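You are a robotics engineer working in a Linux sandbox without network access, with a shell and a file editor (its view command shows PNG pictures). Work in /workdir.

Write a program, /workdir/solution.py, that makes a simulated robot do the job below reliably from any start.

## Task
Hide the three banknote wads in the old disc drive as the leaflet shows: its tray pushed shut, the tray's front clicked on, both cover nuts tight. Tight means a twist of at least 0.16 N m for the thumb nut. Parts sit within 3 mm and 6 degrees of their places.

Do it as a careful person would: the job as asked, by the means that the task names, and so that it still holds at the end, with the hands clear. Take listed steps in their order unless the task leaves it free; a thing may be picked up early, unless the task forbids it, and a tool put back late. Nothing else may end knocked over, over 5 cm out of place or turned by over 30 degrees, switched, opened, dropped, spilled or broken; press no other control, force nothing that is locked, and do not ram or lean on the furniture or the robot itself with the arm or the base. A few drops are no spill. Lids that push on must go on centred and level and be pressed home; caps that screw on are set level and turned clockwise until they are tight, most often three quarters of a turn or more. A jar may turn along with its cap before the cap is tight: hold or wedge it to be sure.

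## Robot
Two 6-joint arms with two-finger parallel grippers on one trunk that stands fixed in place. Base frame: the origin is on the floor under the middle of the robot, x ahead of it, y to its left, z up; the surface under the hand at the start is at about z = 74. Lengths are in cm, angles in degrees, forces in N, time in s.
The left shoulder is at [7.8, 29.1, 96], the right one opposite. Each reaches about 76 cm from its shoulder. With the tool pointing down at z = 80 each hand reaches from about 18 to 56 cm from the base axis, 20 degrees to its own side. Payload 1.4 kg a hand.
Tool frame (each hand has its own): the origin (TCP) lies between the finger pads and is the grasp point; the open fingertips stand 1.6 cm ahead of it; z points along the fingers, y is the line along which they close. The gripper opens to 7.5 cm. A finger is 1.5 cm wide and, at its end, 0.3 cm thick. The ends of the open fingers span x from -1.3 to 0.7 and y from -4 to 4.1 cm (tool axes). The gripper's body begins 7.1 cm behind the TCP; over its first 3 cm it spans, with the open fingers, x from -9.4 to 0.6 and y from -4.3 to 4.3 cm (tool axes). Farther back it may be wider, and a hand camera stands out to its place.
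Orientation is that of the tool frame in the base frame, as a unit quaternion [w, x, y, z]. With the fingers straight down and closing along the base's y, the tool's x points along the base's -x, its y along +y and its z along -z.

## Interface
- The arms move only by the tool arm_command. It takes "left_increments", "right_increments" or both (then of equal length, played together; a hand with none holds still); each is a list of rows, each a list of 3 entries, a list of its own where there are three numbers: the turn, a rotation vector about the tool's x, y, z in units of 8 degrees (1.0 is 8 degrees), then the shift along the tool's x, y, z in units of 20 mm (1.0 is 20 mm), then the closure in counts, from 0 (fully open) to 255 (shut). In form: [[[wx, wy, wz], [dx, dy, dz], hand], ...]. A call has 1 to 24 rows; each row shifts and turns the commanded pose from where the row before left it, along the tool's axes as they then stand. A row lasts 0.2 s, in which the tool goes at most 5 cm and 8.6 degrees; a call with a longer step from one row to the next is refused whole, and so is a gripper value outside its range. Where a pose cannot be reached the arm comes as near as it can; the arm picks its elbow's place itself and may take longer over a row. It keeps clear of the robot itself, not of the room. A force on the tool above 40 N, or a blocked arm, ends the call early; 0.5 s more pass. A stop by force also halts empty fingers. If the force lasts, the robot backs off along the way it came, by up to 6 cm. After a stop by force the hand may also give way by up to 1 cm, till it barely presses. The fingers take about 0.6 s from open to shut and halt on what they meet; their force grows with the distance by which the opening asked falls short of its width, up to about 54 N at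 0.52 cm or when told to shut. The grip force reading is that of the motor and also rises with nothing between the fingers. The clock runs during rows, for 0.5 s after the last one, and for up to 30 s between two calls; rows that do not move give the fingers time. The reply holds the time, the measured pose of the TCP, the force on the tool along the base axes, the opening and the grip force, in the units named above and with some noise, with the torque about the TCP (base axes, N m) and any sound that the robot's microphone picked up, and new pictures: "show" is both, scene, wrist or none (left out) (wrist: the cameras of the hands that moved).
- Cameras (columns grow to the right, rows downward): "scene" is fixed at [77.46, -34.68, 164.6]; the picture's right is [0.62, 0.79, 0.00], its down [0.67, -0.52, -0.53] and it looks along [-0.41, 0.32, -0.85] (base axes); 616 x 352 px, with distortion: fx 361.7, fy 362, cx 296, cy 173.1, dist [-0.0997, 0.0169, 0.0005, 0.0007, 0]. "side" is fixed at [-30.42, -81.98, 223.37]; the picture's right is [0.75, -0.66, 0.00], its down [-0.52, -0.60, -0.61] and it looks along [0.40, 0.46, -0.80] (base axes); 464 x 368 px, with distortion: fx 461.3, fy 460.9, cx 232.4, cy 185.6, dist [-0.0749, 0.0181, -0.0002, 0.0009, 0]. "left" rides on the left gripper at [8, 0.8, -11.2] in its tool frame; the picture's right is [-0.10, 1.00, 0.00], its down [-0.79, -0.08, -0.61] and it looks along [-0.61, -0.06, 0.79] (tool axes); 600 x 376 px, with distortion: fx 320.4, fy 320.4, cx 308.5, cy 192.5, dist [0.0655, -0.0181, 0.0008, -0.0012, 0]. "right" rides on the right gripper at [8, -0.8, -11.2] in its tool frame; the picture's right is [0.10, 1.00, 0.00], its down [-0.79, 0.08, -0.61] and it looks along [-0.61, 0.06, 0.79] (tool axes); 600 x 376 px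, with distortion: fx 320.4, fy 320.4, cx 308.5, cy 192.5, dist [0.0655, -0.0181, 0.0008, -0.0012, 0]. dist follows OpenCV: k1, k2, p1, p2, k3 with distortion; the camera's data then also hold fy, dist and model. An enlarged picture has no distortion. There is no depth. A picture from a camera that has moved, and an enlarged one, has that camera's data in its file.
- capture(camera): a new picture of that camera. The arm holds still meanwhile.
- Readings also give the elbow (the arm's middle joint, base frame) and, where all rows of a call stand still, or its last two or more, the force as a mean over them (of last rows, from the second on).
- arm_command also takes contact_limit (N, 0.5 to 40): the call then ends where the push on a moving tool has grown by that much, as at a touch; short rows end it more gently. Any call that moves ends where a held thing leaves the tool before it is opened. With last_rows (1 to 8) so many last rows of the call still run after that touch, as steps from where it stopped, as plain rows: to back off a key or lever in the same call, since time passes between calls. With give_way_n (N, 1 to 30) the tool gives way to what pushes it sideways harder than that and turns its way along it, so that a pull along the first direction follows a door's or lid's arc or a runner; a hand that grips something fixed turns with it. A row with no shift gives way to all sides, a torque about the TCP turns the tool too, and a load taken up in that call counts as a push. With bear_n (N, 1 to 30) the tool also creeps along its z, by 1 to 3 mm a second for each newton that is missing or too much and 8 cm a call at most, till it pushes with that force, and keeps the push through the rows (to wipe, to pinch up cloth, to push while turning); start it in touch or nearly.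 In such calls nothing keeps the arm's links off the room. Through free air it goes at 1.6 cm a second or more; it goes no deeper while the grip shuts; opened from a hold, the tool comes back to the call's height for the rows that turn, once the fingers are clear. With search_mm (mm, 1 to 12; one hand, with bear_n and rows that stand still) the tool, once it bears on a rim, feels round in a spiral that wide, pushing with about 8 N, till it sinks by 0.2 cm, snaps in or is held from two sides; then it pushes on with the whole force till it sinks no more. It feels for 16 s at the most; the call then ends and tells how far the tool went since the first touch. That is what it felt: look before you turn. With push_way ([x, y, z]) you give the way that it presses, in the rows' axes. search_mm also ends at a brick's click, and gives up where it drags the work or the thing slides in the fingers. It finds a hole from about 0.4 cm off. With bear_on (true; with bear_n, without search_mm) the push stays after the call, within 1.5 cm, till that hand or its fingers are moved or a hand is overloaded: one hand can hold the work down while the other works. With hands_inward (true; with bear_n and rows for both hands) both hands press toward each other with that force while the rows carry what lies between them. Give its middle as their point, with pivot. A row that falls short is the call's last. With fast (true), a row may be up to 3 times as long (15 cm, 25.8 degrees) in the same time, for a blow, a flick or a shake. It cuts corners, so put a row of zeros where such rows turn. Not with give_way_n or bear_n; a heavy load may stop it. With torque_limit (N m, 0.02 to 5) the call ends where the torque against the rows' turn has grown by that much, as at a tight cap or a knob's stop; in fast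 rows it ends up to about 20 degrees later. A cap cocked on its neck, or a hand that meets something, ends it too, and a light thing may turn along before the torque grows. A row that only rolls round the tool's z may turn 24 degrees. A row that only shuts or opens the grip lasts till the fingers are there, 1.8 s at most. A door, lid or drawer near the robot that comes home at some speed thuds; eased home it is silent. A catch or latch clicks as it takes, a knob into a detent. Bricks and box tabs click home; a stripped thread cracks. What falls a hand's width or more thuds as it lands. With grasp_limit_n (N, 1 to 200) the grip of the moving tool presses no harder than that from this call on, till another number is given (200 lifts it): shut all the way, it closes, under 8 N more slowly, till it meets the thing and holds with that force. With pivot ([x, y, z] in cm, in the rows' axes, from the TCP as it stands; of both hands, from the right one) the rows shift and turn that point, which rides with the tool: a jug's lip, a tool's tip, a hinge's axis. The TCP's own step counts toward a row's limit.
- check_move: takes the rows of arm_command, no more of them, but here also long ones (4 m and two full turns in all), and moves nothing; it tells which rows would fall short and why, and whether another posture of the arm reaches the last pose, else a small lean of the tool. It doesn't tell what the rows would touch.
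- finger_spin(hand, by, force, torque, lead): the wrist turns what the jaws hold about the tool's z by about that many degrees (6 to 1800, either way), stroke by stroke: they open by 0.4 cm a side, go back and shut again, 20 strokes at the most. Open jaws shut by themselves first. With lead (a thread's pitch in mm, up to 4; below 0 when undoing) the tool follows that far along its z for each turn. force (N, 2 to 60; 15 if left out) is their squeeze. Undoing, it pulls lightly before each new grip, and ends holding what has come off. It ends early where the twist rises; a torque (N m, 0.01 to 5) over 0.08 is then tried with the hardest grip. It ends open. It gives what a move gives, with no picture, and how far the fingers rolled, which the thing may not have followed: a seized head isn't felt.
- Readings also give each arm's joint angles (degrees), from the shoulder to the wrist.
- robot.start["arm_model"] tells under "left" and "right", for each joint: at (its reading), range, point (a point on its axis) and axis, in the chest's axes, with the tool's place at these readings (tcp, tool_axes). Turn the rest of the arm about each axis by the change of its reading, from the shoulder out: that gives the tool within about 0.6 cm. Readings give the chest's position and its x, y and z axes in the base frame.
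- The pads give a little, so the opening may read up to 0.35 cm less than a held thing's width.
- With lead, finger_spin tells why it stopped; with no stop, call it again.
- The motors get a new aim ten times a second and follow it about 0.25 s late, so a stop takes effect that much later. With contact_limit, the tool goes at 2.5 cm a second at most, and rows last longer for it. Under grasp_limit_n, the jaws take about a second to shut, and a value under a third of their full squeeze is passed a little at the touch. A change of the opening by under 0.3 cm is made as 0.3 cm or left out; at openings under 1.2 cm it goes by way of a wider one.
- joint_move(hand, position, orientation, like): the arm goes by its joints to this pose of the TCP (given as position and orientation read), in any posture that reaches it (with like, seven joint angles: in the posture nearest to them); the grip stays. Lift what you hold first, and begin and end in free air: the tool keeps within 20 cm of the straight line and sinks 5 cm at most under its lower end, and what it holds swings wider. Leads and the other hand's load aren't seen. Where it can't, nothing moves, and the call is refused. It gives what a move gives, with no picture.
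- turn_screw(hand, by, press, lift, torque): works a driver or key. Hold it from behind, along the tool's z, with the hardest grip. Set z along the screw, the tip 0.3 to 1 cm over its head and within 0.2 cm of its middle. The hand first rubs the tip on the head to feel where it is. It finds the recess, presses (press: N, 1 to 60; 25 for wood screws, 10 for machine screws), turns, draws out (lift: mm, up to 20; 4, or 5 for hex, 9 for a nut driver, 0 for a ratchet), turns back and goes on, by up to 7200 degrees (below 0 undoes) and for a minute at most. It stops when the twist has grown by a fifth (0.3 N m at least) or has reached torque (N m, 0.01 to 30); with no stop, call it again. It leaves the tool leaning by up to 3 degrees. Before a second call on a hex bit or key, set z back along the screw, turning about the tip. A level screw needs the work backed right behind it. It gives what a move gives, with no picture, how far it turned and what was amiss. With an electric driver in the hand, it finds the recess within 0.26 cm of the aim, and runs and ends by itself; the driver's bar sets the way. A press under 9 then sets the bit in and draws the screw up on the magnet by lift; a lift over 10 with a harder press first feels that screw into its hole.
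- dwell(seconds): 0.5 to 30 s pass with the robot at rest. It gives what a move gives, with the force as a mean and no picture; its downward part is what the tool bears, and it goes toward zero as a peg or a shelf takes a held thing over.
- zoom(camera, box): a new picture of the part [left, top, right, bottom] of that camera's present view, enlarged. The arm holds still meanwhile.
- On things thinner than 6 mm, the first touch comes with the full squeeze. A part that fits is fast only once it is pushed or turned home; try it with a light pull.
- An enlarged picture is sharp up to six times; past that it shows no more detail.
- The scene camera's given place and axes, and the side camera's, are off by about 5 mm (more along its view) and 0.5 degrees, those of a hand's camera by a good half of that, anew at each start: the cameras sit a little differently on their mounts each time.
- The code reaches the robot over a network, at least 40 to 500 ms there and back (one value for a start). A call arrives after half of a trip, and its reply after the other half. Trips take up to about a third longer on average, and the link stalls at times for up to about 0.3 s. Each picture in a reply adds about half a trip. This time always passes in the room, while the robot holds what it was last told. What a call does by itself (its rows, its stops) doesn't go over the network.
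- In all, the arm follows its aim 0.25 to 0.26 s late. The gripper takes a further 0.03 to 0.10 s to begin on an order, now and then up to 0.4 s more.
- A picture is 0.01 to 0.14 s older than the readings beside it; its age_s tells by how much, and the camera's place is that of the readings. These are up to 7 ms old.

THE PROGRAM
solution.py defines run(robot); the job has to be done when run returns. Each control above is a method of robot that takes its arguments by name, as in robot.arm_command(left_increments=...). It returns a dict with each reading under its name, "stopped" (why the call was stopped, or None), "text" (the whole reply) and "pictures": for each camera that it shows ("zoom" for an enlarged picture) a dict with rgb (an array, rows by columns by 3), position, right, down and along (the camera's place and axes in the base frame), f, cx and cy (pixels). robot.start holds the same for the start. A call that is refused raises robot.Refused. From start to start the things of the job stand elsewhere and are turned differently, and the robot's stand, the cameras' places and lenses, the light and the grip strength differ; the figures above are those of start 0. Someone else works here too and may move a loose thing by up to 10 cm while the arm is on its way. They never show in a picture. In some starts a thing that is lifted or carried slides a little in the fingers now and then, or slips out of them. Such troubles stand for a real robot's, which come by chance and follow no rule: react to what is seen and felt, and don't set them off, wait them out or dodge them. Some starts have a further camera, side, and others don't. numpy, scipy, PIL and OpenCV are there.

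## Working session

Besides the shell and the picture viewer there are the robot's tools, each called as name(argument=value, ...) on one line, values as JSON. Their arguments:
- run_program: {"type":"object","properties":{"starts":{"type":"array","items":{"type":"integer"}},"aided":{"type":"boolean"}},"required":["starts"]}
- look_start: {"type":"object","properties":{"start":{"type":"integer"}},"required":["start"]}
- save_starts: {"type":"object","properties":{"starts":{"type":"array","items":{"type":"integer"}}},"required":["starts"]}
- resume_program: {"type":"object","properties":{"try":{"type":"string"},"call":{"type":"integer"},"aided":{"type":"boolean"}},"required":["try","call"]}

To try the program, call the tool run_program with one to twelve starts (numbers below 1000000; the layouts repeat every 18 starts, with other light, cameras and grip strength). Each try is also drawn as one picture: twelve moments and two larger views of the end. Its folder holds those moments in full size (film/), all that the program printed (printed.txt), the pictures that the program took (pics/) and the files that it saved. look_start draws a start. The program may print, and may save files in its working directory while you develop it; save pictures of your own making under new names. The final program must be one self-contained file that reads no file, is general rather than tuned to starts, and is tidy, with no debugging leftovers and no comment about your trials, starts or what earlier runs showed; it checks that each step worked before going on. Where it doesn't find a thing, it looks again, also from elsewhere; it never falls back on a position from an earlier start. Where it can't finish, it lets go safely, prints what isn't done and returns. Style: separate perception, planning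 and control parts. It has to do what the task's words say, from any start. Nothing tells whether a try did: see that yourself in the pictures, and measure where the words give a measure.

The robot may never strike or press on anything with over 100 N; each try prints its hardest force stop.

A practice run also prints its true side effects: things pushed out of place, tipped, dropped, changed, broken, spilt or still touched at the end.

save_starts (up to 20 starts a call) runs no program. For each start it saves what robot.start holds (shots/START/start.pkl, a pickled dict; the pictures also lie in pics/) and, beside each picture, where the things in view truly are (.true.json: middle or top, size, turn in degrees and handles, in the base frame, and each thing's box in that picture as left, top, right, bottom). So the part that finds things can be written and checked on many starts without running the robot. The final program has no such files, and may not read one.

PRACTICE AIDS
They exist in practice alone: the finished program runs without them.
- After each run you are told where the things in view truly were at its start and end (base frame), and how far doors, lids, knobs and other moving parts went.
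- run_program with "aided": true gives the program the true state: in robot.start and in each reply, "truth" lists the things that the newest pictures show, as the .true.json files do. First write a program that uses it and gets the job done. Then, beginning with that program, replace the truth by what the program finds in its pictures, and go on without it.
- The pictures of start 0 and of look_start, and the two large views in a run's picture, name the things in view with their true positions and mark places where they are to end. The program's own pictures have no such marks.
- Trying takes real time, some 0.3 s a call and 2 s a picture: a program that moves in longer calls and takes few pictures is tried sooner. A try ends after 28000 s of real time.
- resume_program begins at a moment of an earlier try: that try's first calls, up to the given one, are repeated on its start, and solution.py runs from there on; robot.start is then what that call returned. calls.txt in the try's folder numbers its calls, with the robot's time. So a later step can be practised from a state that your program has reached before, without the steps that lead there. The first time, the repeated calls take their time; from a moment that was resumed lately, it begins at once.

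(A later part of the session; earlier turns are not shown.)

```bash
cd /workdir && cat t_nutup.py t_nutdata.py r.sh; sed -n 1,369p src/d_track.py
```

```text
from dev import *
D=pickle.load(open('v/nutdata.pkl','rb'));rows=[]
for o in D[int(sys.argv[1])::int(sys.argv[2])]:
    v=View(o['pic'],o['carrier'],o['mount']);v.hide_gripper(o['opening'])
    inv=(o['run']=='032_start43' and o['n']>=585 and o['i']==7) or (o['run']=='042_start110' and ((o['i']==6 and o['n']>451) or o['n']>722))
    S=Scene(make_parts());nut=S.parts[6];nut.pose=o['T'];S.tray_out=0;t=time.time()
    fits=fit_any_way_up(v,nut,S,nut.pose)
    ev=[max([b.evidence for b in fits if nut.rest_at(b.pose) is r],default=-9) for r in nut.rests[:3]]
    rows.append((inv,o['d'],*ev,time.time()-t))
    if inv or ev[0]-max(ev[1:])<1: print(o['run'],o['n'],o['i'],np.array(rows[-1]))
A=np.array(rows)
for lo,hi in ((0,15),(15,20),(20,26),(26,34),(34,60)):
    k=(A[:,0]==0)&(A[:,1]>=lo)&(A[:,1]<hi)
    if k.any(): print(lo,hi,k.sum(),np.percentile(A[k,2]-A[k,3],[0,5,50]),np.percentile(A[k,2]-A[k,4],[0,5,50]))
# collects views of lying nuts: (run, n, picture, carrier, mount, opening, tray, notes, index)
from dev import *
import re
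out=[];crops=[];names=[]
for path in sorted(glob.glob('runs/03[1-9]_*/rec.pkl')+glob.glob('runs/04*/rec.pkl')):
    run=path[5:-8]
    try: txt=open(f'runs/{run}/log.txt').read()
    except FileNotFoundError: continue
    drops=[int(m.group(1)) for m in re.finditer(r'(\d+)\s+recover thumb nut',txt)]
    if not drops and int(run.split('start')[1])%3: continue
    try: R=pickle.load(open(path,'rb'))
    except Exception as e: print(run,e);continue
    shown=set()
    for L in R['log']:
        for i,T,h,m,s in L['notes']:
            if i<6 or h or m<.5 or s<18 or T[2,3]>1: continue
            pic=(R['calls'][L['k']][2] if L['k']>=0 else R['start'])['pictures'][L['arm']]
            v=View(pic,L['carrier'],L['mount']);loc=apply(inverse(v.camera),T[:3,3]+(0,0,.8));d=np.linalg.norm(loc)
            last=max([x for x in drops if x<L['n']],default=None)
            out.append(dict(run=run,n=L['n'],pic=pic,carrier=L['carrier'],mount=L['mount'],opening=L['opening'],i=i,T=T,m=m,d=d,drop=last))
            if last and d<19 and (last,i) not in shown:
                shown.add((last,i));x,y=v.pixels(loc).astype(int);im=np.pad(overlay(v,[],mask=False),((40,40),(40,40),(0,0)))[y:y+80,x:x+80]
                crops.append(cv2.resize(im,None,fx=2.5,fy=2.5,interpolation=cv2.INTER_CUBIC));names.append(f"{run[1:3]}_{run.split('start')[1]} {L['n']} n{i}")
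    del R
rng=np.random.default_rng(0);out=[o for o in out if o['drop'] or rng.random()<.4]
pickle.dump(out,open('v/nutdata.pkl','wb'));print(len(out));sheet(crops,8,names=names)
#!/bin/bash
# r.sh script args : run a scratch script with /workdir on the path
cd /workdir; export OMP_NUM_THREADS=1; PYTHONPATH=/workdir:$PYTHONPATH exec python3 "$@"

# ======================================================================================================================
# Perception
# ======================================================================================================================

FIXED = spread(1e-3, 1e-3)


class Body:
    """A shape with a pose, in the world or (when held) in the hand. With a spread, a fit may move it."""

    def __init__(self, shape, place=None, spread=None, held=False):
        self.shape, self.spread, self.held = shape, spread, held
        self.pose = np.eye(4) if place is None else place
        self.match, self.seen, self.doubt = 0.0, 0.0, spread

    @property
    def evidence(self):
        return (self.match - 0.45) * self.seen

    def corners(self):
        return apply(self.pose, self.shape.corners)

    def edges(self, view, scene):
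        """The outline points that the view should show, with the colour step expected across each."""
        to_camera = view.to_camera(self)
        points, strides, outs = self.shape.outline(inverse(to_camera)[:3, 3])
        local = apply(to_camera, points)
        shown = (local[:, 2] > 3) & view.shows(view.pixels(local))
        local, points, strides, outs = local[shown], points[shown], strides[shown], outs[shown]
        rays = unit(local)
        across = unit(np.cross(rays, strides @ to_camera[:3, :3].T))
        across *= np.sign((across * (outs @ to_camera[:3, :3].T)).sum(1, keepdims=True))
        probes = [rays + across * offset / view.focal[0] for offset in (-0.01, -1.3, 1.3)]
        depth, colour = view.cast(scene, unit(np.vstack(probes)), self)
        on_edge, inside, outside = colour.reshape(3, -1, 3)
        contrast = (outside - inside) / (outside + inside + 30)
        keep = abs(depth[:len(rays)] + view.FAVOUR - np.linalg.norm(local, axis=1)) < 0.12
        keep &= (np.linalg.norm(contrast, axis=1) > 0.13) & (abs(on_edge - inside).sum(1) < 1)
        grey = contrast.mean(1, keepdims=True)
        hue = np.linalg.norm(contrast - grey, axis=1, keepdims=True)
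        coloured = hue > 0.7 * abs(grey)
        contrast = unit(np.stack([contrast - 0.85 * grey * coloured, contrast - grey * (~coloured & (hue > 0.13))], 1))
        if self.shape is NUT:
            contrast[np.isfinite(view.cast([self], unit(probes[2]))[0])] = unit(np.outer(SIDES[::-1], np.ones(3)))
        return Edges(self, points[keep], strides[keep], outs[keep], contrast[keep])


class Fingers(Body):
    """The two dark fingers, as the camera of their own hand sees them."""

    def __init__(self, opening, spread):
        super().__init__(None, None, spread, held=True)
        self.opening = opening

    def edges(self, view, scene):
        points, strides, outs = [], [], []
        for side in SIDES:
            outline = (FINGER_OUTLINE + (0, self.opening / 2, 0)) * (1, side, 1)
            for start, end in zip(outline, outline[1:]):
                count = max(1, int(np.linalg.norm(end - start) / 0.2))
                for share in (np.arange(count) + 0.5) / count:
                    points.append(start + (end - start) * share)
                    strides.append((end - start) / count * 2)
                    outs.append(side * unit(np.cross(points[-1] - view.mount[:3, 3], end - start)))
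        return Edges(self, np.array(points), np.array(strides), np.array(outs), unit(np.ones((len(points), 2, 3))))


class View:
    """One picture, freed of distortion, and the pose of what carries the camera."""

    FAVOUR = 0.15

    def __init__(self, picture, carrier, mount=None):
        self.focal = np.array([picture["f"], picture.get("fy", picture["f"])])
        self.centre = np.array([picture["cx"], picture["cy"]])
        self.rgb = picture["rgb"].astype(np.float32)
        self.usable = np.ones(self.rgb.shape[:2], np.uint8)
        if picture.get("dist") is not None:
            lens = np.array([[self.focal[0], 0, self.centre[0]], [0, self.focal[1], self.centre[1]], [0, 0, 1]])
            source = cv2.initUndistortRectifyMap(lens, np.array(picture["dist"]), None, lens,
                                                 self.usable.shape[::-1], cv2.CV_32FC1)
            self.rgb = cv2.remap(self.rgb, *source, cv2.INTER_CUBIC, borderMode=cv2.BORDER_REPLICATE)
            self.usable = cv2.erode(cv2.remap(self.usable, *source, cv2.INTER_NEAREST), np.ones((5, 5)))
        self.smooth = cv2.GaussianBlur(np.maximum(self.rgb, 0), (0, 0), 0.7)
        self.carrier, self.mount = carrier, np.eye(4) if mount is None else mount
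        self.doubt, self.maps, self.smaller = None, None, {}

    @property
    def camera(self):
        return self.carrier @ self.mount

    def reduced(self, factor):
        """The same view with fewer pixels."""
        if factor <= 1:
            return self
        if factor not in self.smaller:
            height, width = np.array(self.usable.shape) // factor
            rgb, usable = (cv2.resize(image[:height * factor, :width * factor], (width, height),
                                      interpolation=cv2.INTER_AREA) for image in (self.rgb, self.usable))
            (f, fy), (cx, cy) = self.focal / factor, (self.centre + 0.5) / factor - 0.5
            self.smaller[factor] = View({"rgb": rgb, "f": f, "fy": fy, "cx": cx, "cy": cy}, self.carrier, self.mount)
            self.smaller[factor].usable = usable
        self.smaller[factor].carrier = self.carrier
        return self.smaller[factor]

    def pixels(self, local):
        return np.clip(local[..., :2] / np.maximum(local[..., 2:], 1e-3), -3, 3) * self.focal + self.centre

    def to_camera(self, body):
        return inverse(self.mount if body.held else self.camera) @ body.pose

    def sample(self, pixels):
        return cv2.remap(self.smooth, pixels.astype(np.float32), None, cv2.INTER_LINEAR)

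    def shows(self, pixels):
        column, row = np.round(pixels[..., 0]).astype(int), np.round(pixels[..., 1]).astype(int)
        height, width = self.usable.shape
        inside = (column > 1) & (column < width - 2) & (row > 1) & (row < height - 2)
        return inside & (self.usable[row * inside, column * inside] > 0)

    def share_shown(self, body):
        return self.shows(self.pixels(apply(self.to_camera(body), body.shape.points))).mean()

    def hull(self, local, margin=0.0):
        """A mask of the hull of these points (camera axes)."""
        mask, local = np.zeros_like(self.usable), local[local[:, 2] > 0.3]
        if len(local) > 2:
            outline = cv2.convexHull(np.round(self.pixels(local)).astype(np.int32))
            cv2.fillConvexPoly(mask, outline, 1)
            cv2.polylines(mask, [outline], True, 1, max(1, int(2 * margin * self.focal[0] / 320)))
        return mask

    def likeness(self, earlier, body):
        """How well the fine detail on a held body agrees with that in an earlier view of the same camera."""
        mask = self.hull(apply(self.to_camera(body), body.shape.points)) & self.usable & earlier.usable
        mask = cv2.erode(mask, np.ones((9, 9))) > 0
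        now, before = (unit((cv2.GaussianBlur(image, (0, 0), 0.8) - cv2.GaussianBlur(image, (0, 0), 2.0))[mask].ravel())
                       for image in (np.log(self.smooth + 8), np.log(earlier.smooth + 8)))
        return now @ before

    def hide(self, local, margin):
        self.usable[self.hull(local, margin) > 0] = 0

    def hide_fingers(self, to_camera, opening, margin):
        for side, k in itertools.product(SIDES, range(len(FINGER_SECTIONS) - 1)):
            self.hide(apply(to_camera, finger_points(opening, side, FINGER_SECTIONS[k:k + 2, 0])), margin)

    def hide_gripper(self, opening):
        self.hide_fingers(inverse(self.mount), opening, 2.5)
        self.hide(apply(inverse(self.mount), grid((-9.4, 0.6), (-9, 9), (-5.8, -12))), 2.5)

    def hide_other_hand(self, tool, opening):
        self.hide_fingers(inverse(self.camera) @ tool, opening, 8)
        self.hide(apply(inverse(self.camera) @ tool, grid(np.linspace(-9.4, 0.6, 5), (-5, 0, 5), np.linspace(-6, -30, 7))), 8)

    def cast(self, bodies, rays, favoured=None):
        """Depth and colour along each ray.

        A favoured body shows even where it has sunk a little into another, but the drive not through its snug cover.
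        """
        depth, colour = np.full(len(rays), np.inf), np.tile(np.array(TABLE, float), (len(rays), 1))
        for body in bodies:
            back = inverse(self.to_camera(body))
            distance, found = body.shape.cast(back[:3, 3], rays @ back[:3, :3].T)
            covers = body.shape is COVER and favoured is not None and favoured.shape is DRIVE
            distance = distance - self.FAVOUR * (2 if covers else body is favoured)
            nearer = distance < depth
            depth[nearer], colour[nearer] = distance[nearer], found[nearer]
        return depth, colour

    def colours(self, body, points, scene):
        """The colours at these points of a body, and which of the points can be seen."""
        local = apply(self.to_camera(body), points)
        pixels = self.pixels(local)
        free = self.cast(scene, unit(local))[0] > np.linalg.norm(local, axis=1) - 0.15
        return self.sample(pixels[None])[0], self.shows(pixels) & free

    def scan(self, edges, shifts):
        """How well the edges fit, at a coarse scale, after each of these shifts (camera axes)."""
        self.maps = self.maps or EdgeMaps(self)
        total, weights = np.zeros(len(shifts), np.float32), 5.0
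        for e in edges:
            _, normals, weight = e.in_picture(self)
            for k, point in enumerate(apply(self.to_camera(e.body), e.points)):
                total += self.maps.strength(self.pixels(point + shifts), normals[k], e.contrast[k, 0]) * weight[k]
            weights += weight.sum()
        return total / weights


class EdgeMaps:
    """For each direction and colour step, how strong an edge lies near each place of a view."""

    CELL, UNSEEN = 3, 0.08

    def __init__(self, view):
        self.usable, self.maps = view.usable > 0, {}
        level = cv2.blur(view.smooth, (7, 7)) + 15
        self.slopes = [cv2.Sobel(view.smooth, cv2.CV_32F, *way) / 4 / level for way in ((1, 0), (0, 1))]

    def strength(self, pixels, normal, contrast):
        key = (round(np.arctan2(normal[1], normal[0]) * 8 / np.pi) % 16, *np.round(contrast * 2.2))
        if key not in self.maps:
            gx, gy = (cv2.transform(slope, np.float32([unit(np.array(key[1:]))])) for slope in self.slopes)
            c, s = np.float32([np.cos(key[0] * np.pi / 8), np.sin(key[0] * np.pi / 8)])
            strength = np.maximum(gx * c + gy * s - 1.5 * abs(gy * c - gx * s) - 0.03, 0)
            strength = np.where(self.usable, strength / (strength + 0.12), np.float32(self.UNSEEN))
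            strength = cv2.blur(cv2.dilate(strength, np.ones((self.CELL, self.CELL))), (self.CELL, self.CELL))
            self.maps[key] = np.pad(strength[1::self.CELL, 1::self.CELL], 1, constant_values=self.UNSEEN)
        coarse = self.maps[key]
        cells = np.clip((pixels + 0.5) / self.CELL + 1, 0, np.subtract(coarse.shape[::-1], 1)).astype(int)
        return coarse[cells[:, 1], cells[:, 0]]


class Edges:
    """Outline points of a body, each with the stride to the next, the way out and the colour step that way.

    Two steps are given for each, since shade and the gleam of metal may turn the brightness round.
    """

    def __init__(self, body, points, strides, outs, contrast):
        self.body, self.points, self.strides, self.outs, self.contrast = body, points, strides, outs, contrast

    def thinned(self, count):
        keep = slice(None, None, len(self.points) // count + 1)
        return Edges(self.body, self.points[keep], self.strides[keep] * keep.step, self.outs[keep], self.contrast[keep])

    def in_picture(self, view):
        """Pixels, outward normals and weights of the points."""
        to_camera = view.to_camera(self.body)
        pixels = view.pixels(apply(to_camera, self.points))
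        along = (view.pixels(apply(to_camera, self.points + self.strides * 0.1)) - pixels) * 10
        normals = unit(along[:, ::-1] * (1, -1))
        out = view.pixels(apply(to_camera, self.points + self.outs * 0.01)) - pixels
        normals *= np.where((out * normals).sum(1, keepdims=True) < 0, -1, 1)
        return pixels, normals, np.minimum(1.0, np.linalg.norm(along, axis=1) / 6)

    def search(self, view, reach):
        """Finds the edge across each point. Returns the found pixels, the normals and a weight for each."""
        pixels, normals, weights = self.in_picture(view)
        if not len(pixels):
            return pixels, normals, weights
        span = np.arange(-int(2 * reach) - 3, int(2 * reach) + 4)
        line = pixels[:, None] + normals[:, None] * span[:, None]
        sideways = normals[:, None, ::-1] * (1.2, -1.2)
        profile = sum(view.sample(line + sideways * k) for k in (-1, 0, 1)) / 3
        level = cv2.blur(profile, (9, 1), borderType=cv2.BORDER_REPLICATE)[:, 1:-1] + 15
        slope = (profile[:, 2:] - profile[:, :-2]) * view.shows(line)[:, 1:-1, None]
        sharp = (slope @ self.contrast.transpose(0, 2, 1)).max(2)
        strength = (slope / level @ self.contrast.transpose(0, 2, 1)).max(2)[:, 1:-1]
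        left, middle, right = sharp[:, :-2], sharp[:, 1:-1], sharp[:, 2:]
        peak = (middle >= left) & (middle > right) & (strength > 0.05) & (middle > 4)
        score = peak * strength / (strength * peak + 0.25) * np.exp(-0.5 * (span[2:-2] / reach) ** 2)
        best = (np.arange(len(pixels)), score.argmax(1))
        offset = span[2:-2][best[1]] + (right - left)[best] / np.maximum(2 * (2 * middle - left - right)[best], 1e-6)
        found = peak[best] * np.minimum(1.0, strength[best] / 0.2)
        return pixels + normals * (offset * peak[best])[:, None], normals, weights * found


def track(view, bodies, carrier_spread, reaches=(8, 5, 3, 2, 1.5), others=(), expected=None):
    """Fits the camera's carrier and all movable bodies to the edges in a view; others only hide things.

    expected holds the poses that the spreads refer to, carrier first, if the fit is to begin elsewhere.
    """
    scene = [body for body in (*bodies, *others) if body.shape is not None]
    movable = [body for body in bodies if body.spread is not None]
    expected = expected or [view.carrier] + [body.pose for body in movable]
    weights = [np.linalg.inv(s) for s in [carrier_spread] + [body.spread for body in movable]]
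    size = 6 * len(expected)
    for number, reach in enumerate(reaches):
        if number % 2 == 0:
            edges = [body.edges(view, scene) for body in bodies]
        found = [e.search(view, reach) for e in edges]
        for softness in (1.0, 0.6, 0.4):
            H, g = np.zeros((size, size)), np.zeros(size)
            for k, now in enumerate([view.carrier] + [body.pose for body in movable]):
                H[6 * k:6 * k + 6, 6 * k:6 * k + 6] = weights[k]
                g[6 * k:6 * k + 6] = weights[k] @ twist_between(now, expected[k])
            for e, (targets, normals, weight) in zip(edges, found):
                to_camera = view.to_camera(e.body)
                local = apply(to_camera, e.points)
                miss = ((targets - view.pixels(local)) * normals).sum(1)
                pull = normals * view.focal / local[:, 2:]
                pull = np.c_[pull, -(pull * local[:, :2]).sum(1) / local[:, 2]]
                in_camera = np.c_[pull, np.radians(np.cross(local, pull))]
                J = np.zeros((len(miss), size))
                if not e.body.held:
                    J[:, :6] = -in_camera @ adjoint(inverse(view.mount))
                if e.body.spread is not None:
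                    k = 6 * movable.index(e.body) + 6
                    J[:, k:k + 6] = in_camera @ adjoint(to_camera)
                weight = weight / (1 + (miss / (reach * softness)) ** 2) ** 2 / (1.0 + 0.4 * reach) ** 2
                H += J.T @ (J * weight[:, None])
                g += J.T @ (miss * weight)
            step = np.linalg.solve(H, g)
            view.carrier = moved(view.carrier, step[:6])
            for k, body in enumerate(movable, 1):
                body.pose = moved(body.pose, step[6 * k:6 * k + 6])
    doubt = np.linalg.inv(H)
    view.doubt = doubt[:6, :6]
    for k, body in enumerate(movable, 1):
        body.doubt = doubt[6 * k:6 * k + 6, 6 * k:6 * k + 6]
    for e, (targets, normals, weight) in zip(edges, found):
        pixels, _, full = e.in_picture(view)
        close = np.exp(-0.5 * (((targets - pixels) * normals).sum(1) / (0.6 + view.focal[0] / 800)) ** 2)
        e.body.seen = full.sum()
        e.body.match = (weight * close).sum() / (full.sum() + 2)
    return overall_match(bodies)


def overall_match(bodies):
    return sum(body.match * body.seen for body in bodies) / (sum(body.seen for body in bodies) + 5)


def peaks(scores, places, count, apart):
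    """Indices of the best scores whose places lie apart from each other."""
    found, scores = [], np.array(scores, float)
    while len(found) < count and scores.max() > 0:
        found.append(scores.argmax())
        scores[np.linalg.norm(places - places[found[-1]], axis=1) < apart] = 0
    return found


def register(view, bodies, carrier_spread, reach, turns, others=(), heights=(-0.6, 0.6), coarse=1, tries=4):
    """Like track, for a camera whose pose is only roughly known: searches over turns and shifts first."""
    prior, places = view.carrier, [body.pose for body in bodies]
    expected = [prior] + [body.pose for body in bodies if body.spread is not None]
    small = view.reduced(coarse)
    edges = [body.edges(small, [*bodies, *others]) for body in bodies]
    points = np.vstack([apply(e.body.pose, e.points) for e in edges])
    if len(points) < 10:
        return 0.0
    middle = np.median(points, axis=0)
    step = 3 * np.linalg.norm(middle - view.camera[:3, 3]) / small.focal[0]
    shifts = grid(steps(reach, step), steps(reach, step), heights)
    guesses = []
    for angle in turns:
        small.carrier = pose(middle, turn(z=angle)) @ pose(-middle) @ prior
        scores = small.scan(edges, -shifts @ small.camera[:3, :3])
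        guesses += [(scores[k], shifted(small.carrier, shifts[k])) for k in peaks(scores, shifts[:, :2], 2, 2.5 * step)]

    def fit(on, guess, reaches):
        on.carrier = guess
        for body, place in zip(bodies, places):
            body.pose = place
        return track(on, bodies, carrier_spread, reaches, others, expected), on.carrier

    fits = [fit(small, guess, (7, 5, 3, 2)) for _, guess in sorted(guesses, key=lambda g: -g[0])[:tries]]
    return fit(view, max(fits, key=lambda f: f[0])[1], (5, 3, 2, 1.5))[0]


def camera_pose(picture):
    axes = np.c_[picture["right"], picture["down"], picture["along"]]
    return pose(picture["position"], Rotation.from_matrix(axes).as_matrix())


def find_mount(picture, mount, opening):
    """The camera's true place on the hand, from where it sees the fingers, and how well they match."""
    view = View(picture, np.eye(4), mount)
    fingers = Fingers(opening, spread(0.5, 0.35))
    shifts = grid(steps(1.1, 0.1), steps(1.1, 0.1), steps(1.4, 0.2))
    scores = view.scan([fingers.edges(view, [])], shifts)
    fits = []
    for k in peaks(scores, shifts, 3, 0.35):
        fingers.pose = pose(mount[:3, :3] @ shifts[k])
        match = track(view, [fingers], spread(1, 1), (5, 3, 2, 1.5), expected=[view.carrier, np.eye(4)])
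        fits.append((inverse(fingers.pose) @ mount, match))
    return max(fits, key=lambda f: f[1])
```

```bash
cd /workdir && cat src/i_job.py
```

```text
# ======================================================================================================================
# The job
# ======================================================================================================================

class Unfinished(Exception):
    """A step could not be done."""


class Job:
    PARKING = np.array([0.0, -20, 90, 78, 90, 0])
    BOARD_MIDDLE, BOARD_REACH = (-3.5, -3), (20, 42)

    def __init__(self, robot):
        pictures = robot.start["pictures"]
        self.robot, self.scene = robot, Scene(make_parts())
        self.fixed_cameras = [name for name in ("scene", "side") if name in pictures]
        self.world = self.find_board()
        if self.world is None:
            raise Unfinished("the drive is not found")
        self.arms = [Arm(robot, name, self.world) for name in ("left", "right")]
        self.eyes = {arm: Eye(arm, other, self.scene, pictures[arm.name]) for arm, other in (self.arms, self.arms[::-1])}
        self.planner = Planner(self.arms, self.scene)
        self.parked, self.lost = set(), False
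        for arm, eye in self.eyes.items():
            eye.look(pictures[arm.name])

    def steps(self):
        first, second, card, slim, front, cover, near_nut, far_nut = self.scene.parts
        return [("finding the parts", self.survey),
                ("first thick wad into its pocket", lambda: self.seat(first)),
                ("second thick wad into its pocket", lambda: self.seat(second)),
                ("circuit card onto its posts", lambda: self.seat(card)),
                ("tray pushed shut", self.shut_tray),
                ("slim wad into the tray", lambda: self.seat(slim)),
                ("tray front clicked on", lambda: self.click_on(front)),
                ("cover on", lambda: self.seat(cover)),
                ("first nut tight", lambda: self.screw_on(near_nut)),
                ("second nut tight", lambda: self.screw_on(far_nut))]

    def persist(self, step):
        """Does a step, taking it up again after each mishap."""
        for attempt in range(14):
            try:
                if attempt:
                    self.regroup()
                return step()
            except Mishap as mishap:
                print(f"Starting over: {mishap}")
        raise Unfinished("it went wrong again and again")

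    def regroup(self):
        """Lifts the hands clear after a mishap and makes sure of where the board is."""
        for arm in self.arms:
            part = self.load(arm)
            if part and self.has_left(part):
                part.pose, part.grasp, part.missed = arm.tool @ part.pose, None, True
            if self.load(arm) is None and arm.closure == 255 and arm.opening > 0.2:
                arm.open(arm.opening + 1)
            if arm not in self.parked:
                arm.glide(raised(arm.tool, max(0.0, 11 - arm.tool[2, 3])))
        if self.lost:
            self.get_bearings()

    def find_board(self):
        """The world's pose in the base frame as the fixed cameras show it, or None."""
        fits = []
        for camera in self.fixed_cameras * 2:
            fits.append(locate_board(self.robot.capture(camera=camera)["pictures"][camera], self.scene))
            if fits[-1][1] > 0.45:
                break
        world, match = max(fits, key=lambda fit: fit[1])
        return world if match > 0.35 else None

    def get_bearings(self):
        """Finds the board anew, since it may have been pushed."""
        for arm in self.arms:
            self.park(arm)
        world = self.find_board()
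        if world is None:
            world = self.world
        for arm in self.arms:
            arm.filter.follow_board(inverse(self.world) @ world, 0.8, 1.0)
            self.eyes[arm].look(arm.picture())
        self.world, self.lost = world, False

    # Moving and looking

    def look(self, arm):
        part = self.load(arm)
        if part and self.has_left(part):
            raise Mishap(f"the {part.name} has left the fingers")
        if not self.eyes[arm].look(arm.picture()):
            self.lost = True
            raise Mishap("the drive is not seen where it should be")
        return self.eyes[arm].view

    def load(self, arm):
        return next((part for part in self.scene.parts if part.holder is arm), None)

    @staticmethod
    def has_left(part):
        return "left the tool" in (part.holder.reply["stopped"] or "") or part.holder.opening < part.grasp.width - 0.6

    def park(self, arm):
        if arm not in self.parked:
            arm.follow(self.planner.route(arm, arm.filter.tool(self.PARKING), self.load(arm)))
            self.parked.add(arm)

    def travel(self, arm, target, alone=True):
        """Takes an arm to a pose over the board, by default with the other one out of its way."""
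        for other in self.arms:
            if other is not arm and alone:
                self.park(other)
        self.parked.discard(arm)
        arm.follow(self.planner.route(arm, target, self.load(arm)))

    def view_from(self, points, eye, arms=None):
        """Looks at these points from eye with whichever hand suits. Returns the view, or None."""
        arm, tool = self.planner.viewpoint(points, np.array(eye, float), arms)
        if arm is None:
            return None
        self.travel(arm, tool, alone=arms is None)
        if arm.closure:
            arm.open(WIDEST)
        return self.look(arm)

    def view_round(self, x, y, distance, arms=None):
        """Looks at the board round a place."""
        for back in (0.4, 0.7, 1.0):
            eye = (x, y, 0) + unit(np.array([-back, 0, 1])) * distance
            view = self.view_from(grid((x - distance / 6, x + distance / 6), (y - distance / 2, y + distance / 2), [0]), eye, arms)
            if view is not None:
                return [view]
        return []

    def survey(self):
        first, second, card, slim, front, cover, *nuts = self.scene.parts
        views = [eye.view for eye in self.eyes.values() if eye.match >= 0.4]
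        for x, last in ((-12, False), (2, False), (-9, True)):
            for arm, y in zip(self.arms, (19, -22)):
                views += self.view_round(x, y, 36, [arm])
            for part in (cover, card, first, second, slim, front, *nuts):
                if part.pose is None:
                    find(views, part, self.scene, self.BOARD_MIDDLE, self.BOARD_REACH, wary=not last)
            views, missing = [], [part.name for part in self.scene.parts if part.pose is None]
            if not missing:
                break
        else:
            raise Unfinished("not found: " + ", ".join(missing))
        sort_wads(first, second, slim)
        for part in self.scene.parts:
            part.origin = part.pose
        self.scene.stands = [card.stand(), slim.stand()]

    def spot(self, arm, part):
        """Looks for a lying part where it should be, and then round about. Returns whether it was seen."""
        view = self.look(arm)
        if not part.seen:
            part.missed = not find([view], part, self.scene, part.pose[:2, 3], 12, 5.5)
        elif part.shape is NUT:
            check_way_up(view, part, self.scene)
        return part.seen

    def recover(self, part):
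        """Looks round the place where a part last was, and then all over the board, from ever new places."""
        last = part.pose[:2, 3]
        for number in range(3):
            places = grid((-15, -9, -3, 3), (-26, -1, 24)) + spiral(number, 3)[:2]
            places = sorted(places, key=lambda place: np.linalg.norm(place - last))
            views = []
            for (x, y), distance in zip([last, *places], [26] + [32] * len(places)):
                new = self.view_round(x, y, distance)
                if find(new, part, self.scene, (x, y), (14, 21), 5.5):
                    return
                views += new
            if part.shape is FRONT and find(views, part, self.scene, self.BOARD_MIDDLE, self.BOARD_REACH, 5.5, wary=False):
                return
        raise Unfinished(f"the {part.name} was lost from sight")

    def round_up_strays(self):
        """Searches for the waiting parts that have gone from where they lay. Returns whether there were any."""
        strays = [part for part in self.scene.lying()
                  if part.gone and not part.stayed and np.hypot(*(part.pose - part.goal)[:2, 3]) > 1]
        for part in strays:
            part.missed = True
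            self.recover(part)
        return bool(strays)

    def trace(self, arm, part):
        """Makes sure of where a part has come to lie after this hand has left it."""
        self.look(arm)
        if not part.seen:
            self.view_round(*part.pose[:2, 3], 26)
        if not part.seen:
            part.missed = True
            self.recover(part)

    # Picking and putting

    @staticmethod
    def grip(part, grasp, place):
        """Shuts the fingers on a part that is at this place. Returns whether they have it."""
        arm = grasp.arm
        in_hand = inverse(arm.tool) @ place
        arm.shut(part.squeeze)
        if not grasp.fits(arm.opening):
            arm.open(grasp.wide)
            return False
        part.pose = shifted(in_hand, (0, -(in_hand @ grasp.tool)[1, 3], 0))
        part.grasp, part.last_view, part.slid = grasp, None, False
        part.doubt = np.linalg.inv(np.linalg.inv(part.doubt) + np.linalg.inv(part.held_spread(0.3))) + spread(0.04, 0.8)
        return True

    def pick(self, part, grasp):
        """Takes hold of a part. Returns whether the hand has it.

        A part that was missed and then found in the same place is just hard to make out from here, and is taken on trust.
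        """
        arm, planned = grasp.arm, part.body().corners()
        on_trust, part.stayed = part.stayed, False

        def still_there():
            if on_trust:
                self.look(arm)
            elif not self.spot(arm, part):
                return False
            if part.gone or self.round_up_strays():
                return False
            shift = abs(part.body().corners() - planned).max()
            return shift < 0.4 or (shift < 1.5 and grasp.is_free(self.scene, part, part.pose, grasp.wide))

        self.travel(arm, raised(part.pose @ grasp.tool, 6))
        if arm.closure:
            arm.open(WIDEST)
        if not still_there():
            return False
        if not grasp.is_free(self.scene, part, raised(part.pose, 1), WIDEST):
            arm.open(grasp.wide)
        arm.glide(raised(part.pose @ grasp.tool, 2.0))
        if not still_there():
            return False
        arm.open(grasp.wide)
        arm.settle(raised(part.pose @ grasp.tool, 1.8), 0.15)
        arm.glide(raised(part.pose @ grasp.tool, 0.3), 0.5)
        if not still_there():
            return False
        arm.settle(part.pose @ grasp.tool, 0.09, 2.0)
        if not self.grip(part, grasp, part.pose):
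            arm.barred.append(arm.joints)
            return False
        arm.glide(raised(arm.tool, 2.5), 0.5)
        self.look(arm)
        return True

    def release(self, part, place):
        """Lets go of a part that has been let down on this place, and draws the fingers up."""
        arm, tool, opening = part.holder, part.holder.tool, part.grasp.loose
        reckoned = tool @ part.pose
        part.pose = raised(reckoned, max(0.0, (place - reckoned)[2, 3]))
        part.grasp, part.doubt = None, spread(0.15, 1.5)
        arm.open(opening)
        arm.glide(raised(tool, 3), 0.5)

    def set_down(self, part, place, rocks_to=None):
        """Lays a held part on the board, where it may rock to another pose."""
        arm = part.holder
        if place is None:
            raise Unfinished(f"there is no place to lay the {part.name} down")
        self.travel(arm, raised(place, 2) @ inverse(part.pose))
        self.look(arm)
        arm.settle(raised(place, 0.8) @ inverse(part.pose), 0.15, part.radius, 3)
        arm.lower(raised(place, -0.15 - 0.4 * part.slid) @ inverse(part.pose), 0, 0.5)
        self.release(part, place)
        if rocks_to is not None:
            part.pose, part.doubt = rocks_to, part.lying_spread(rocks_to, 0.4, 0.05, 0.2, 5)
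        self.spot(arm, part)

    def fetch(self, part):
        """Gets a part into a hand that can put it in, with stops to change the grasp. Returns its goal."""
        for _ in range(12):
            if part.holder:
                goal = self.planner.goal_in_hand(part)
                if goal is not None:
                    return goal
                self.set_down(part, self.planner.place_aside(part))
            if part.missed:
                self.recover(part)
            if part.is_on_stud():
                raise Mishap("the nut is on its stud already")
            if part.shape is FRONT and not part.inspected:
                self.inspect(part)
            if part.rest_at(part.pose) is not part.rests[0]:
                (self.turn_over if part.shape is FRONT else self.tip_over)(part)
                continue
            grasp, place, final = self.planner.transfer(part)
            if grasp is None:
                raise Unfinished(f"no hand can bring the {part.name} to its place")
            if self.pick(part, grasp):
                if not final:
                    self.set_down(part, place)
                elif self.planner.still_suits(part, place):
                    return place
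        raise Mishap(f"the {part.name} could not be picked up")

    def line_up(self, part, place):
        """Holds a part just over its place. Unless it is nearly there, it is brought in by its whole approach."""
        arm, approach = part.holder, part.approach[-1:]

        def tool(offset):
            if not self.planner.still_suits(part, place):
                raise Mishap(f"the {part.name} has slid in the fingers")
            return shifted(place, offset) @ inverse(part.pose)

        gap = offset_between(arm.tool @ part.pose, shifted(place, approach[0]))
        if np.hypot(arm.aside(gap, part.radius), gap[2]) > 1.3:
            approach = part.approach
            self.travel(arm, raised(tool(approach[0]), 1))
        for offset in approach:
            self.look(arm)
            arm.settle(tool(offset), 0.15, part.radius, 3)
        for _ in range(3):
            self.look(arm)
            if arm.aside(offset_between(arm.tool, tool(approach[-1])), part.radius) < 0.07:
                break
            arm.settle(tool(approach[-1]), 0.06, part.radius)

    def insert(self, part, place, depth):
        """Lowers a held part into its place, if need be a few times. Returns whether it came within depth of it."""
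        arm = part.holder
        for attempt in range(10):
            aim = shifted(place, spiral(attempt, 0.06 + 0.007 * attempt))
            self.line_up(part, aim)
            if arm.lower(raised(aim, -0.1) @ inverse(part.pose), part.radius) - 0.1 < depth:
                return True
            arm.glide(raised(arm.tool, 0.6), 0.5)
            part.doubt = part.doubt + part.held_spread(0.15)
        arm.barred.append(arm.joints)
        return False

    @staticmethod
    def is_seated(part, within=0.28):
        if part.holder or part.missed or not part.seen:
            return False
        return abs(part.body().corners() - apply(part.goals(yaw_of(part.pose))[0], part.shape.corners)).max() < within

    def seat(self, part):
        for _ in range(5):
            place, arm = self.fetch(part), part.holder
            if self.insert(part, place, 0.33 if part.shape is COVER else 0.17):
                self.release(part, place)
                self.trace(arm, part)
                if self.is_seated(part):
                    return
            else:
                self.set_down(part, self.planner.place_aside(part))
        raise Unfinished(f"the {part.name} does not sit in its place")

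    # The tray and its front

    def shut_tray(self):
        for force in (6, 8, 12):
            start, end = (pose((0, y, 2.1)) for y in (-12.3 - self.scene.tray_out, -10.9))
            grasp = self.planner.poke([start, end], (0,))
            arm = grasp.arm
            self.travel(arm, raised(start, 5) @ grasp.tool)
            self.look(arm)
            arm.open(0)
            arm.glide(start @ grasp.tool)
            self.look(arm)
            left = arm.push(end @ grasp.tool, (0, 1, 0), force)
            arm.relax()
            self.scene.tray_out = max(0.0, left - 0.4)
            arm.glide(shifted(arm.tool, (0, -1.5, 0)))
            arm.glide(raised(arm.tool, 6))
            arm.open(WIDEST)
            self.scene.tray_out, match = find_tray(self.look(arm), self.scene)
            if match > 0.45 and self.scene.tray_out < 0.2:
                return
        raise Unfinished("the tray does not stay shut")

    def inspect(self, front):
        """Looks at the front from its sides to tell which way up it lies."""
        across, fits = turn(z=wrap(yaw_of(front.pose), 180)) @ (-1, 0, 0), []
        for side in (0.8, -0.8, 1.2, -1.2):
            view = self.view_from(front.body().corners(), front.pose[:3, 3] + unit(across * side + UP) * 22)
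            if view is not None:
                front.pose = fit_lengthwise(view, front, self.scene, front.pose).pose
                fits.append(fit_any_way_up(view, front, self.scene, front.pose))
                evidence = np.sum([[body.evidence for body in row] for row in fits], axis=0)
                if np.diff(np.sort(evidence))[-1] > 10 and len(fits) > 1:
                    break
        best = max((row[evidence.argmax()] for row in fits), key=lambda body: body.evidence, default=None)
        if best is None or best.match < 0.55:
            front.missed = True
            raise Mishap("the tray front is not seen where it was")
        front.pose, front.seen, front.inspected = best.pose, True, True
        front.doubt = front.lying_spread(front.pose, 0.25, 0.05, 0.2, 1.5)

    def turn_over(self, front):
        """Picks the lying front up and passes it to the other hand, which holds it a quarter turn further round."""
        give, take, place = self.planner.turn_over(front)
        if give is None:
            raise Unfinished("the hands cannot stand the tray front up")
        if not self.pick(front, give) or take is None:
            return
        self.travel(give.arm, place @ inverse(front.pose))
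        self.look(give.arm)
        place, arm = give.arm.tool @ front.pose, take.arm
        self.travel(arm, place @ take.tool @ pose((0, 0, -10)), alone=False)
        try:
            arm.open(take.wide + 1)
            for back in (5, 2.2):
                self.look(arm)
                arm.glide(place @ take.tool @ pose((0, 0, -back)))
                place = find_in_air(self.look(arm), front, self.scene, place)
            arm.glide(place @ take.tool, 0.5)
            arm.settle(place @ take.tool, 0.12, 2, 4)
            front.doubt = spread(0.2, 1.5)
            self.grip(front, take, place)
        finally:
            spare = give if front.grasp is take else take
            spare.arm.open(spare.wide + 1)
            spare.arm.glide(spare.arm.tool @ pose((0, 0, -10)), 0.7)
            self.park(spare.arm)
        self.look(front.holder)

    def set_on_pins(self, front):
        place, arm = self.fetch(front), front.holder
        arm.snapped = False
        if self.insert(front, raised(place, 0.35), 0.15):
            self.release(front, place)
            front.pose = raised(front.goal, CLICK_TRAVEL)
            self.trace(arm, front)
        else:
            self.set_down(front, self.planner.place_aside(front))

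    def press_home(self, front):
        top = raised(pose(front.goal[:3, 3]), 0.76)
        grasp = self.planner.poke([top], (0,))
        arm = grasp.arm
        self.travel(arm, raised(top, 2.5) @ grasp.tool)
        arm.open(0)
        self.look(arm)
        arm.settle(raised(top, 1.0) @ grasp.tool, 0.1, 1)
        arm.push(raised(top, -1) @ grasp.tool, -UP, 33, 0.2)
        arm.relax()
        arm.glide(raised(arm.tool, 4))
        arm.open(WIDEST)
        front.doubt = spread(0.3, 2)
        self.trace(arm, front)

    def click_on(self, front):
        for _ in range(6):
            if not self.is_seated(front, 0.55):
                self.set_on_pins(front)
            elif any(arm.snapped for arm in self.arms):
                return
            else:
                self.press_home(front)
        raise Unfinished("the tray front does not click on")

    # The nuts

    def tip_over(self, nut):
        """Brings a nut that has fallen over a quarter turn nearer to standing on its collar."""
        plan = self.planner.tip_over(nut)
        if plan is None:
            raise Unfinished("the hands cannot stand the nut up")
        nut.pose, grasp, place, rocks_to = plan
        if self.pick(nut, grasp):
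            self.set_down(nut, place, rocks_to)

    def try_thread(self, nut, place):
        """Sets the held nut on its stud and turns it a little. Returns False if it is sure to be free of the thread."""
        arm, grip = nut.holder, inverse(nut.pose)
        try:
            arm.lower(raised(place, THREAD_LENGTH - 0.1) @ grip, 0, 0.06)
            for angle in np.linspace(0, FIRST_TURN, 8):
                arm.bear(place @ flat_pose(0, 0, 0, angle) @ grip, 0.03, 3)
        except Mishap:
            if self.has_left(nut):
                raise
        try:
            return arm.is_tied()
        except Mishap:
            return True

    def start_thread(self, nut):
        for attempt in range(16):
            place = shifted(self.fetch(nut), spiral(attempt, 0.04))
            self.line_up(nut, place)
            if self.try_thread(nut, place):
                self.release(nut, place)
                nut.pose = raised(nut.goal, THREAD_LENGTH)
                return
            self.look(nut.holder)
            if attempt % 4 == 3 or not nut.seen:
                self.set_down(nut, self.planner.place_aside(nut))
        raise Unfinished("the nut does not take its thread")

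    def run_down(self, nut):
        """Turns a nut down its stud, stroke by stroke, and tightens it with the hardest grip."""
        grasp, heading, span = self.planner.stroke(nut)
        if grasp is None:
            raise Unfinished("no hand can turn the nut")
        arm, snug = grasp.arm, False

        def tool(angle, lift=0.0):
            return flat_pose(*nut.pose[:3, 3] + UP * lift, heading - angle) @ grasp.tool

        self.travel(arm, tool(0, 2))
        arm.open(grasp.wide)
        self.look(arm)
        arm.settle(tool(0, 1.6), 0.15, 1, 3)
        arm.glide(tool(0), 0.5)
        for _ in range(int(2 * 360 * THREAD_LENGTH / THREAD_PITCH / span)):
            nut.doubt = nut.doubt + spread(0.05, 0.1)
            self.look(arm)
            arm.settle(tool(0), 0.12, 1, 4)
            arm.shut(60 if snug else 30)
            if not grasp.fits(arm.opening):
                nut.missed = True
                raise Mishap("the nut is not between the fingers")
            tight = snug and arm.wring(nut.pose[:3, 3], TIGHT + 0.2) > TIGHT + 0.11
            snug = not snug and arm.turn_against([tool(angle, -0.15) for angle in np.linspace(0, span, 24)[1:]], 0.15)
            turned = offset_between(arm.tool, tool(0))[5]
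            arm.relax()
            arm.open(grasp.wide)
            if tight:
                return arm.glide(raised(arm.tool, 3), 0.5)
            nut.pose = raised(nut.pose, -THREAD_PITCH * turned / 360)
            arm.follow([tool(angle) for angle in np.linspace(turned, 0, int(abs(turned) / 6.5) + 2)[1:]])
        raise Unfinished("the nut does not come tight")

    def screw_on(self, nut):
        if nut.missed:
            self.recover(nut)
        if not nut.is_on_stud():
            self.start_thread(nut)
        self.run_down(nut)

    def clear_hands(self):
        for arm in self.arms:
            part = self.load(arm)
            if part:
                self.set_down(part, self.planner.place_aside(part))
        for arm in self.arms:
            self.park(arm)


def run(robot):
    try:
        job = Job(robot)
    except (Unfinished, robot.Refused) as trouble:
        print(f"Stopped: {trouble}. Nothing is done.")
        return
    steps_left = job.steps()
    try:
        while steps_left:
            job.persist(steps_left[0][1])
            steps_left.pop(0)
    except Exception as trouble:
        print(f"Stopped: {trouble}. Not done: " + "; ".join(name for name, _ in steps_left))
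    try:
        job.persist(job.clear_hands)
    except Exception as trouble:
        print(f"The hands are not clear: {trouble}")
```

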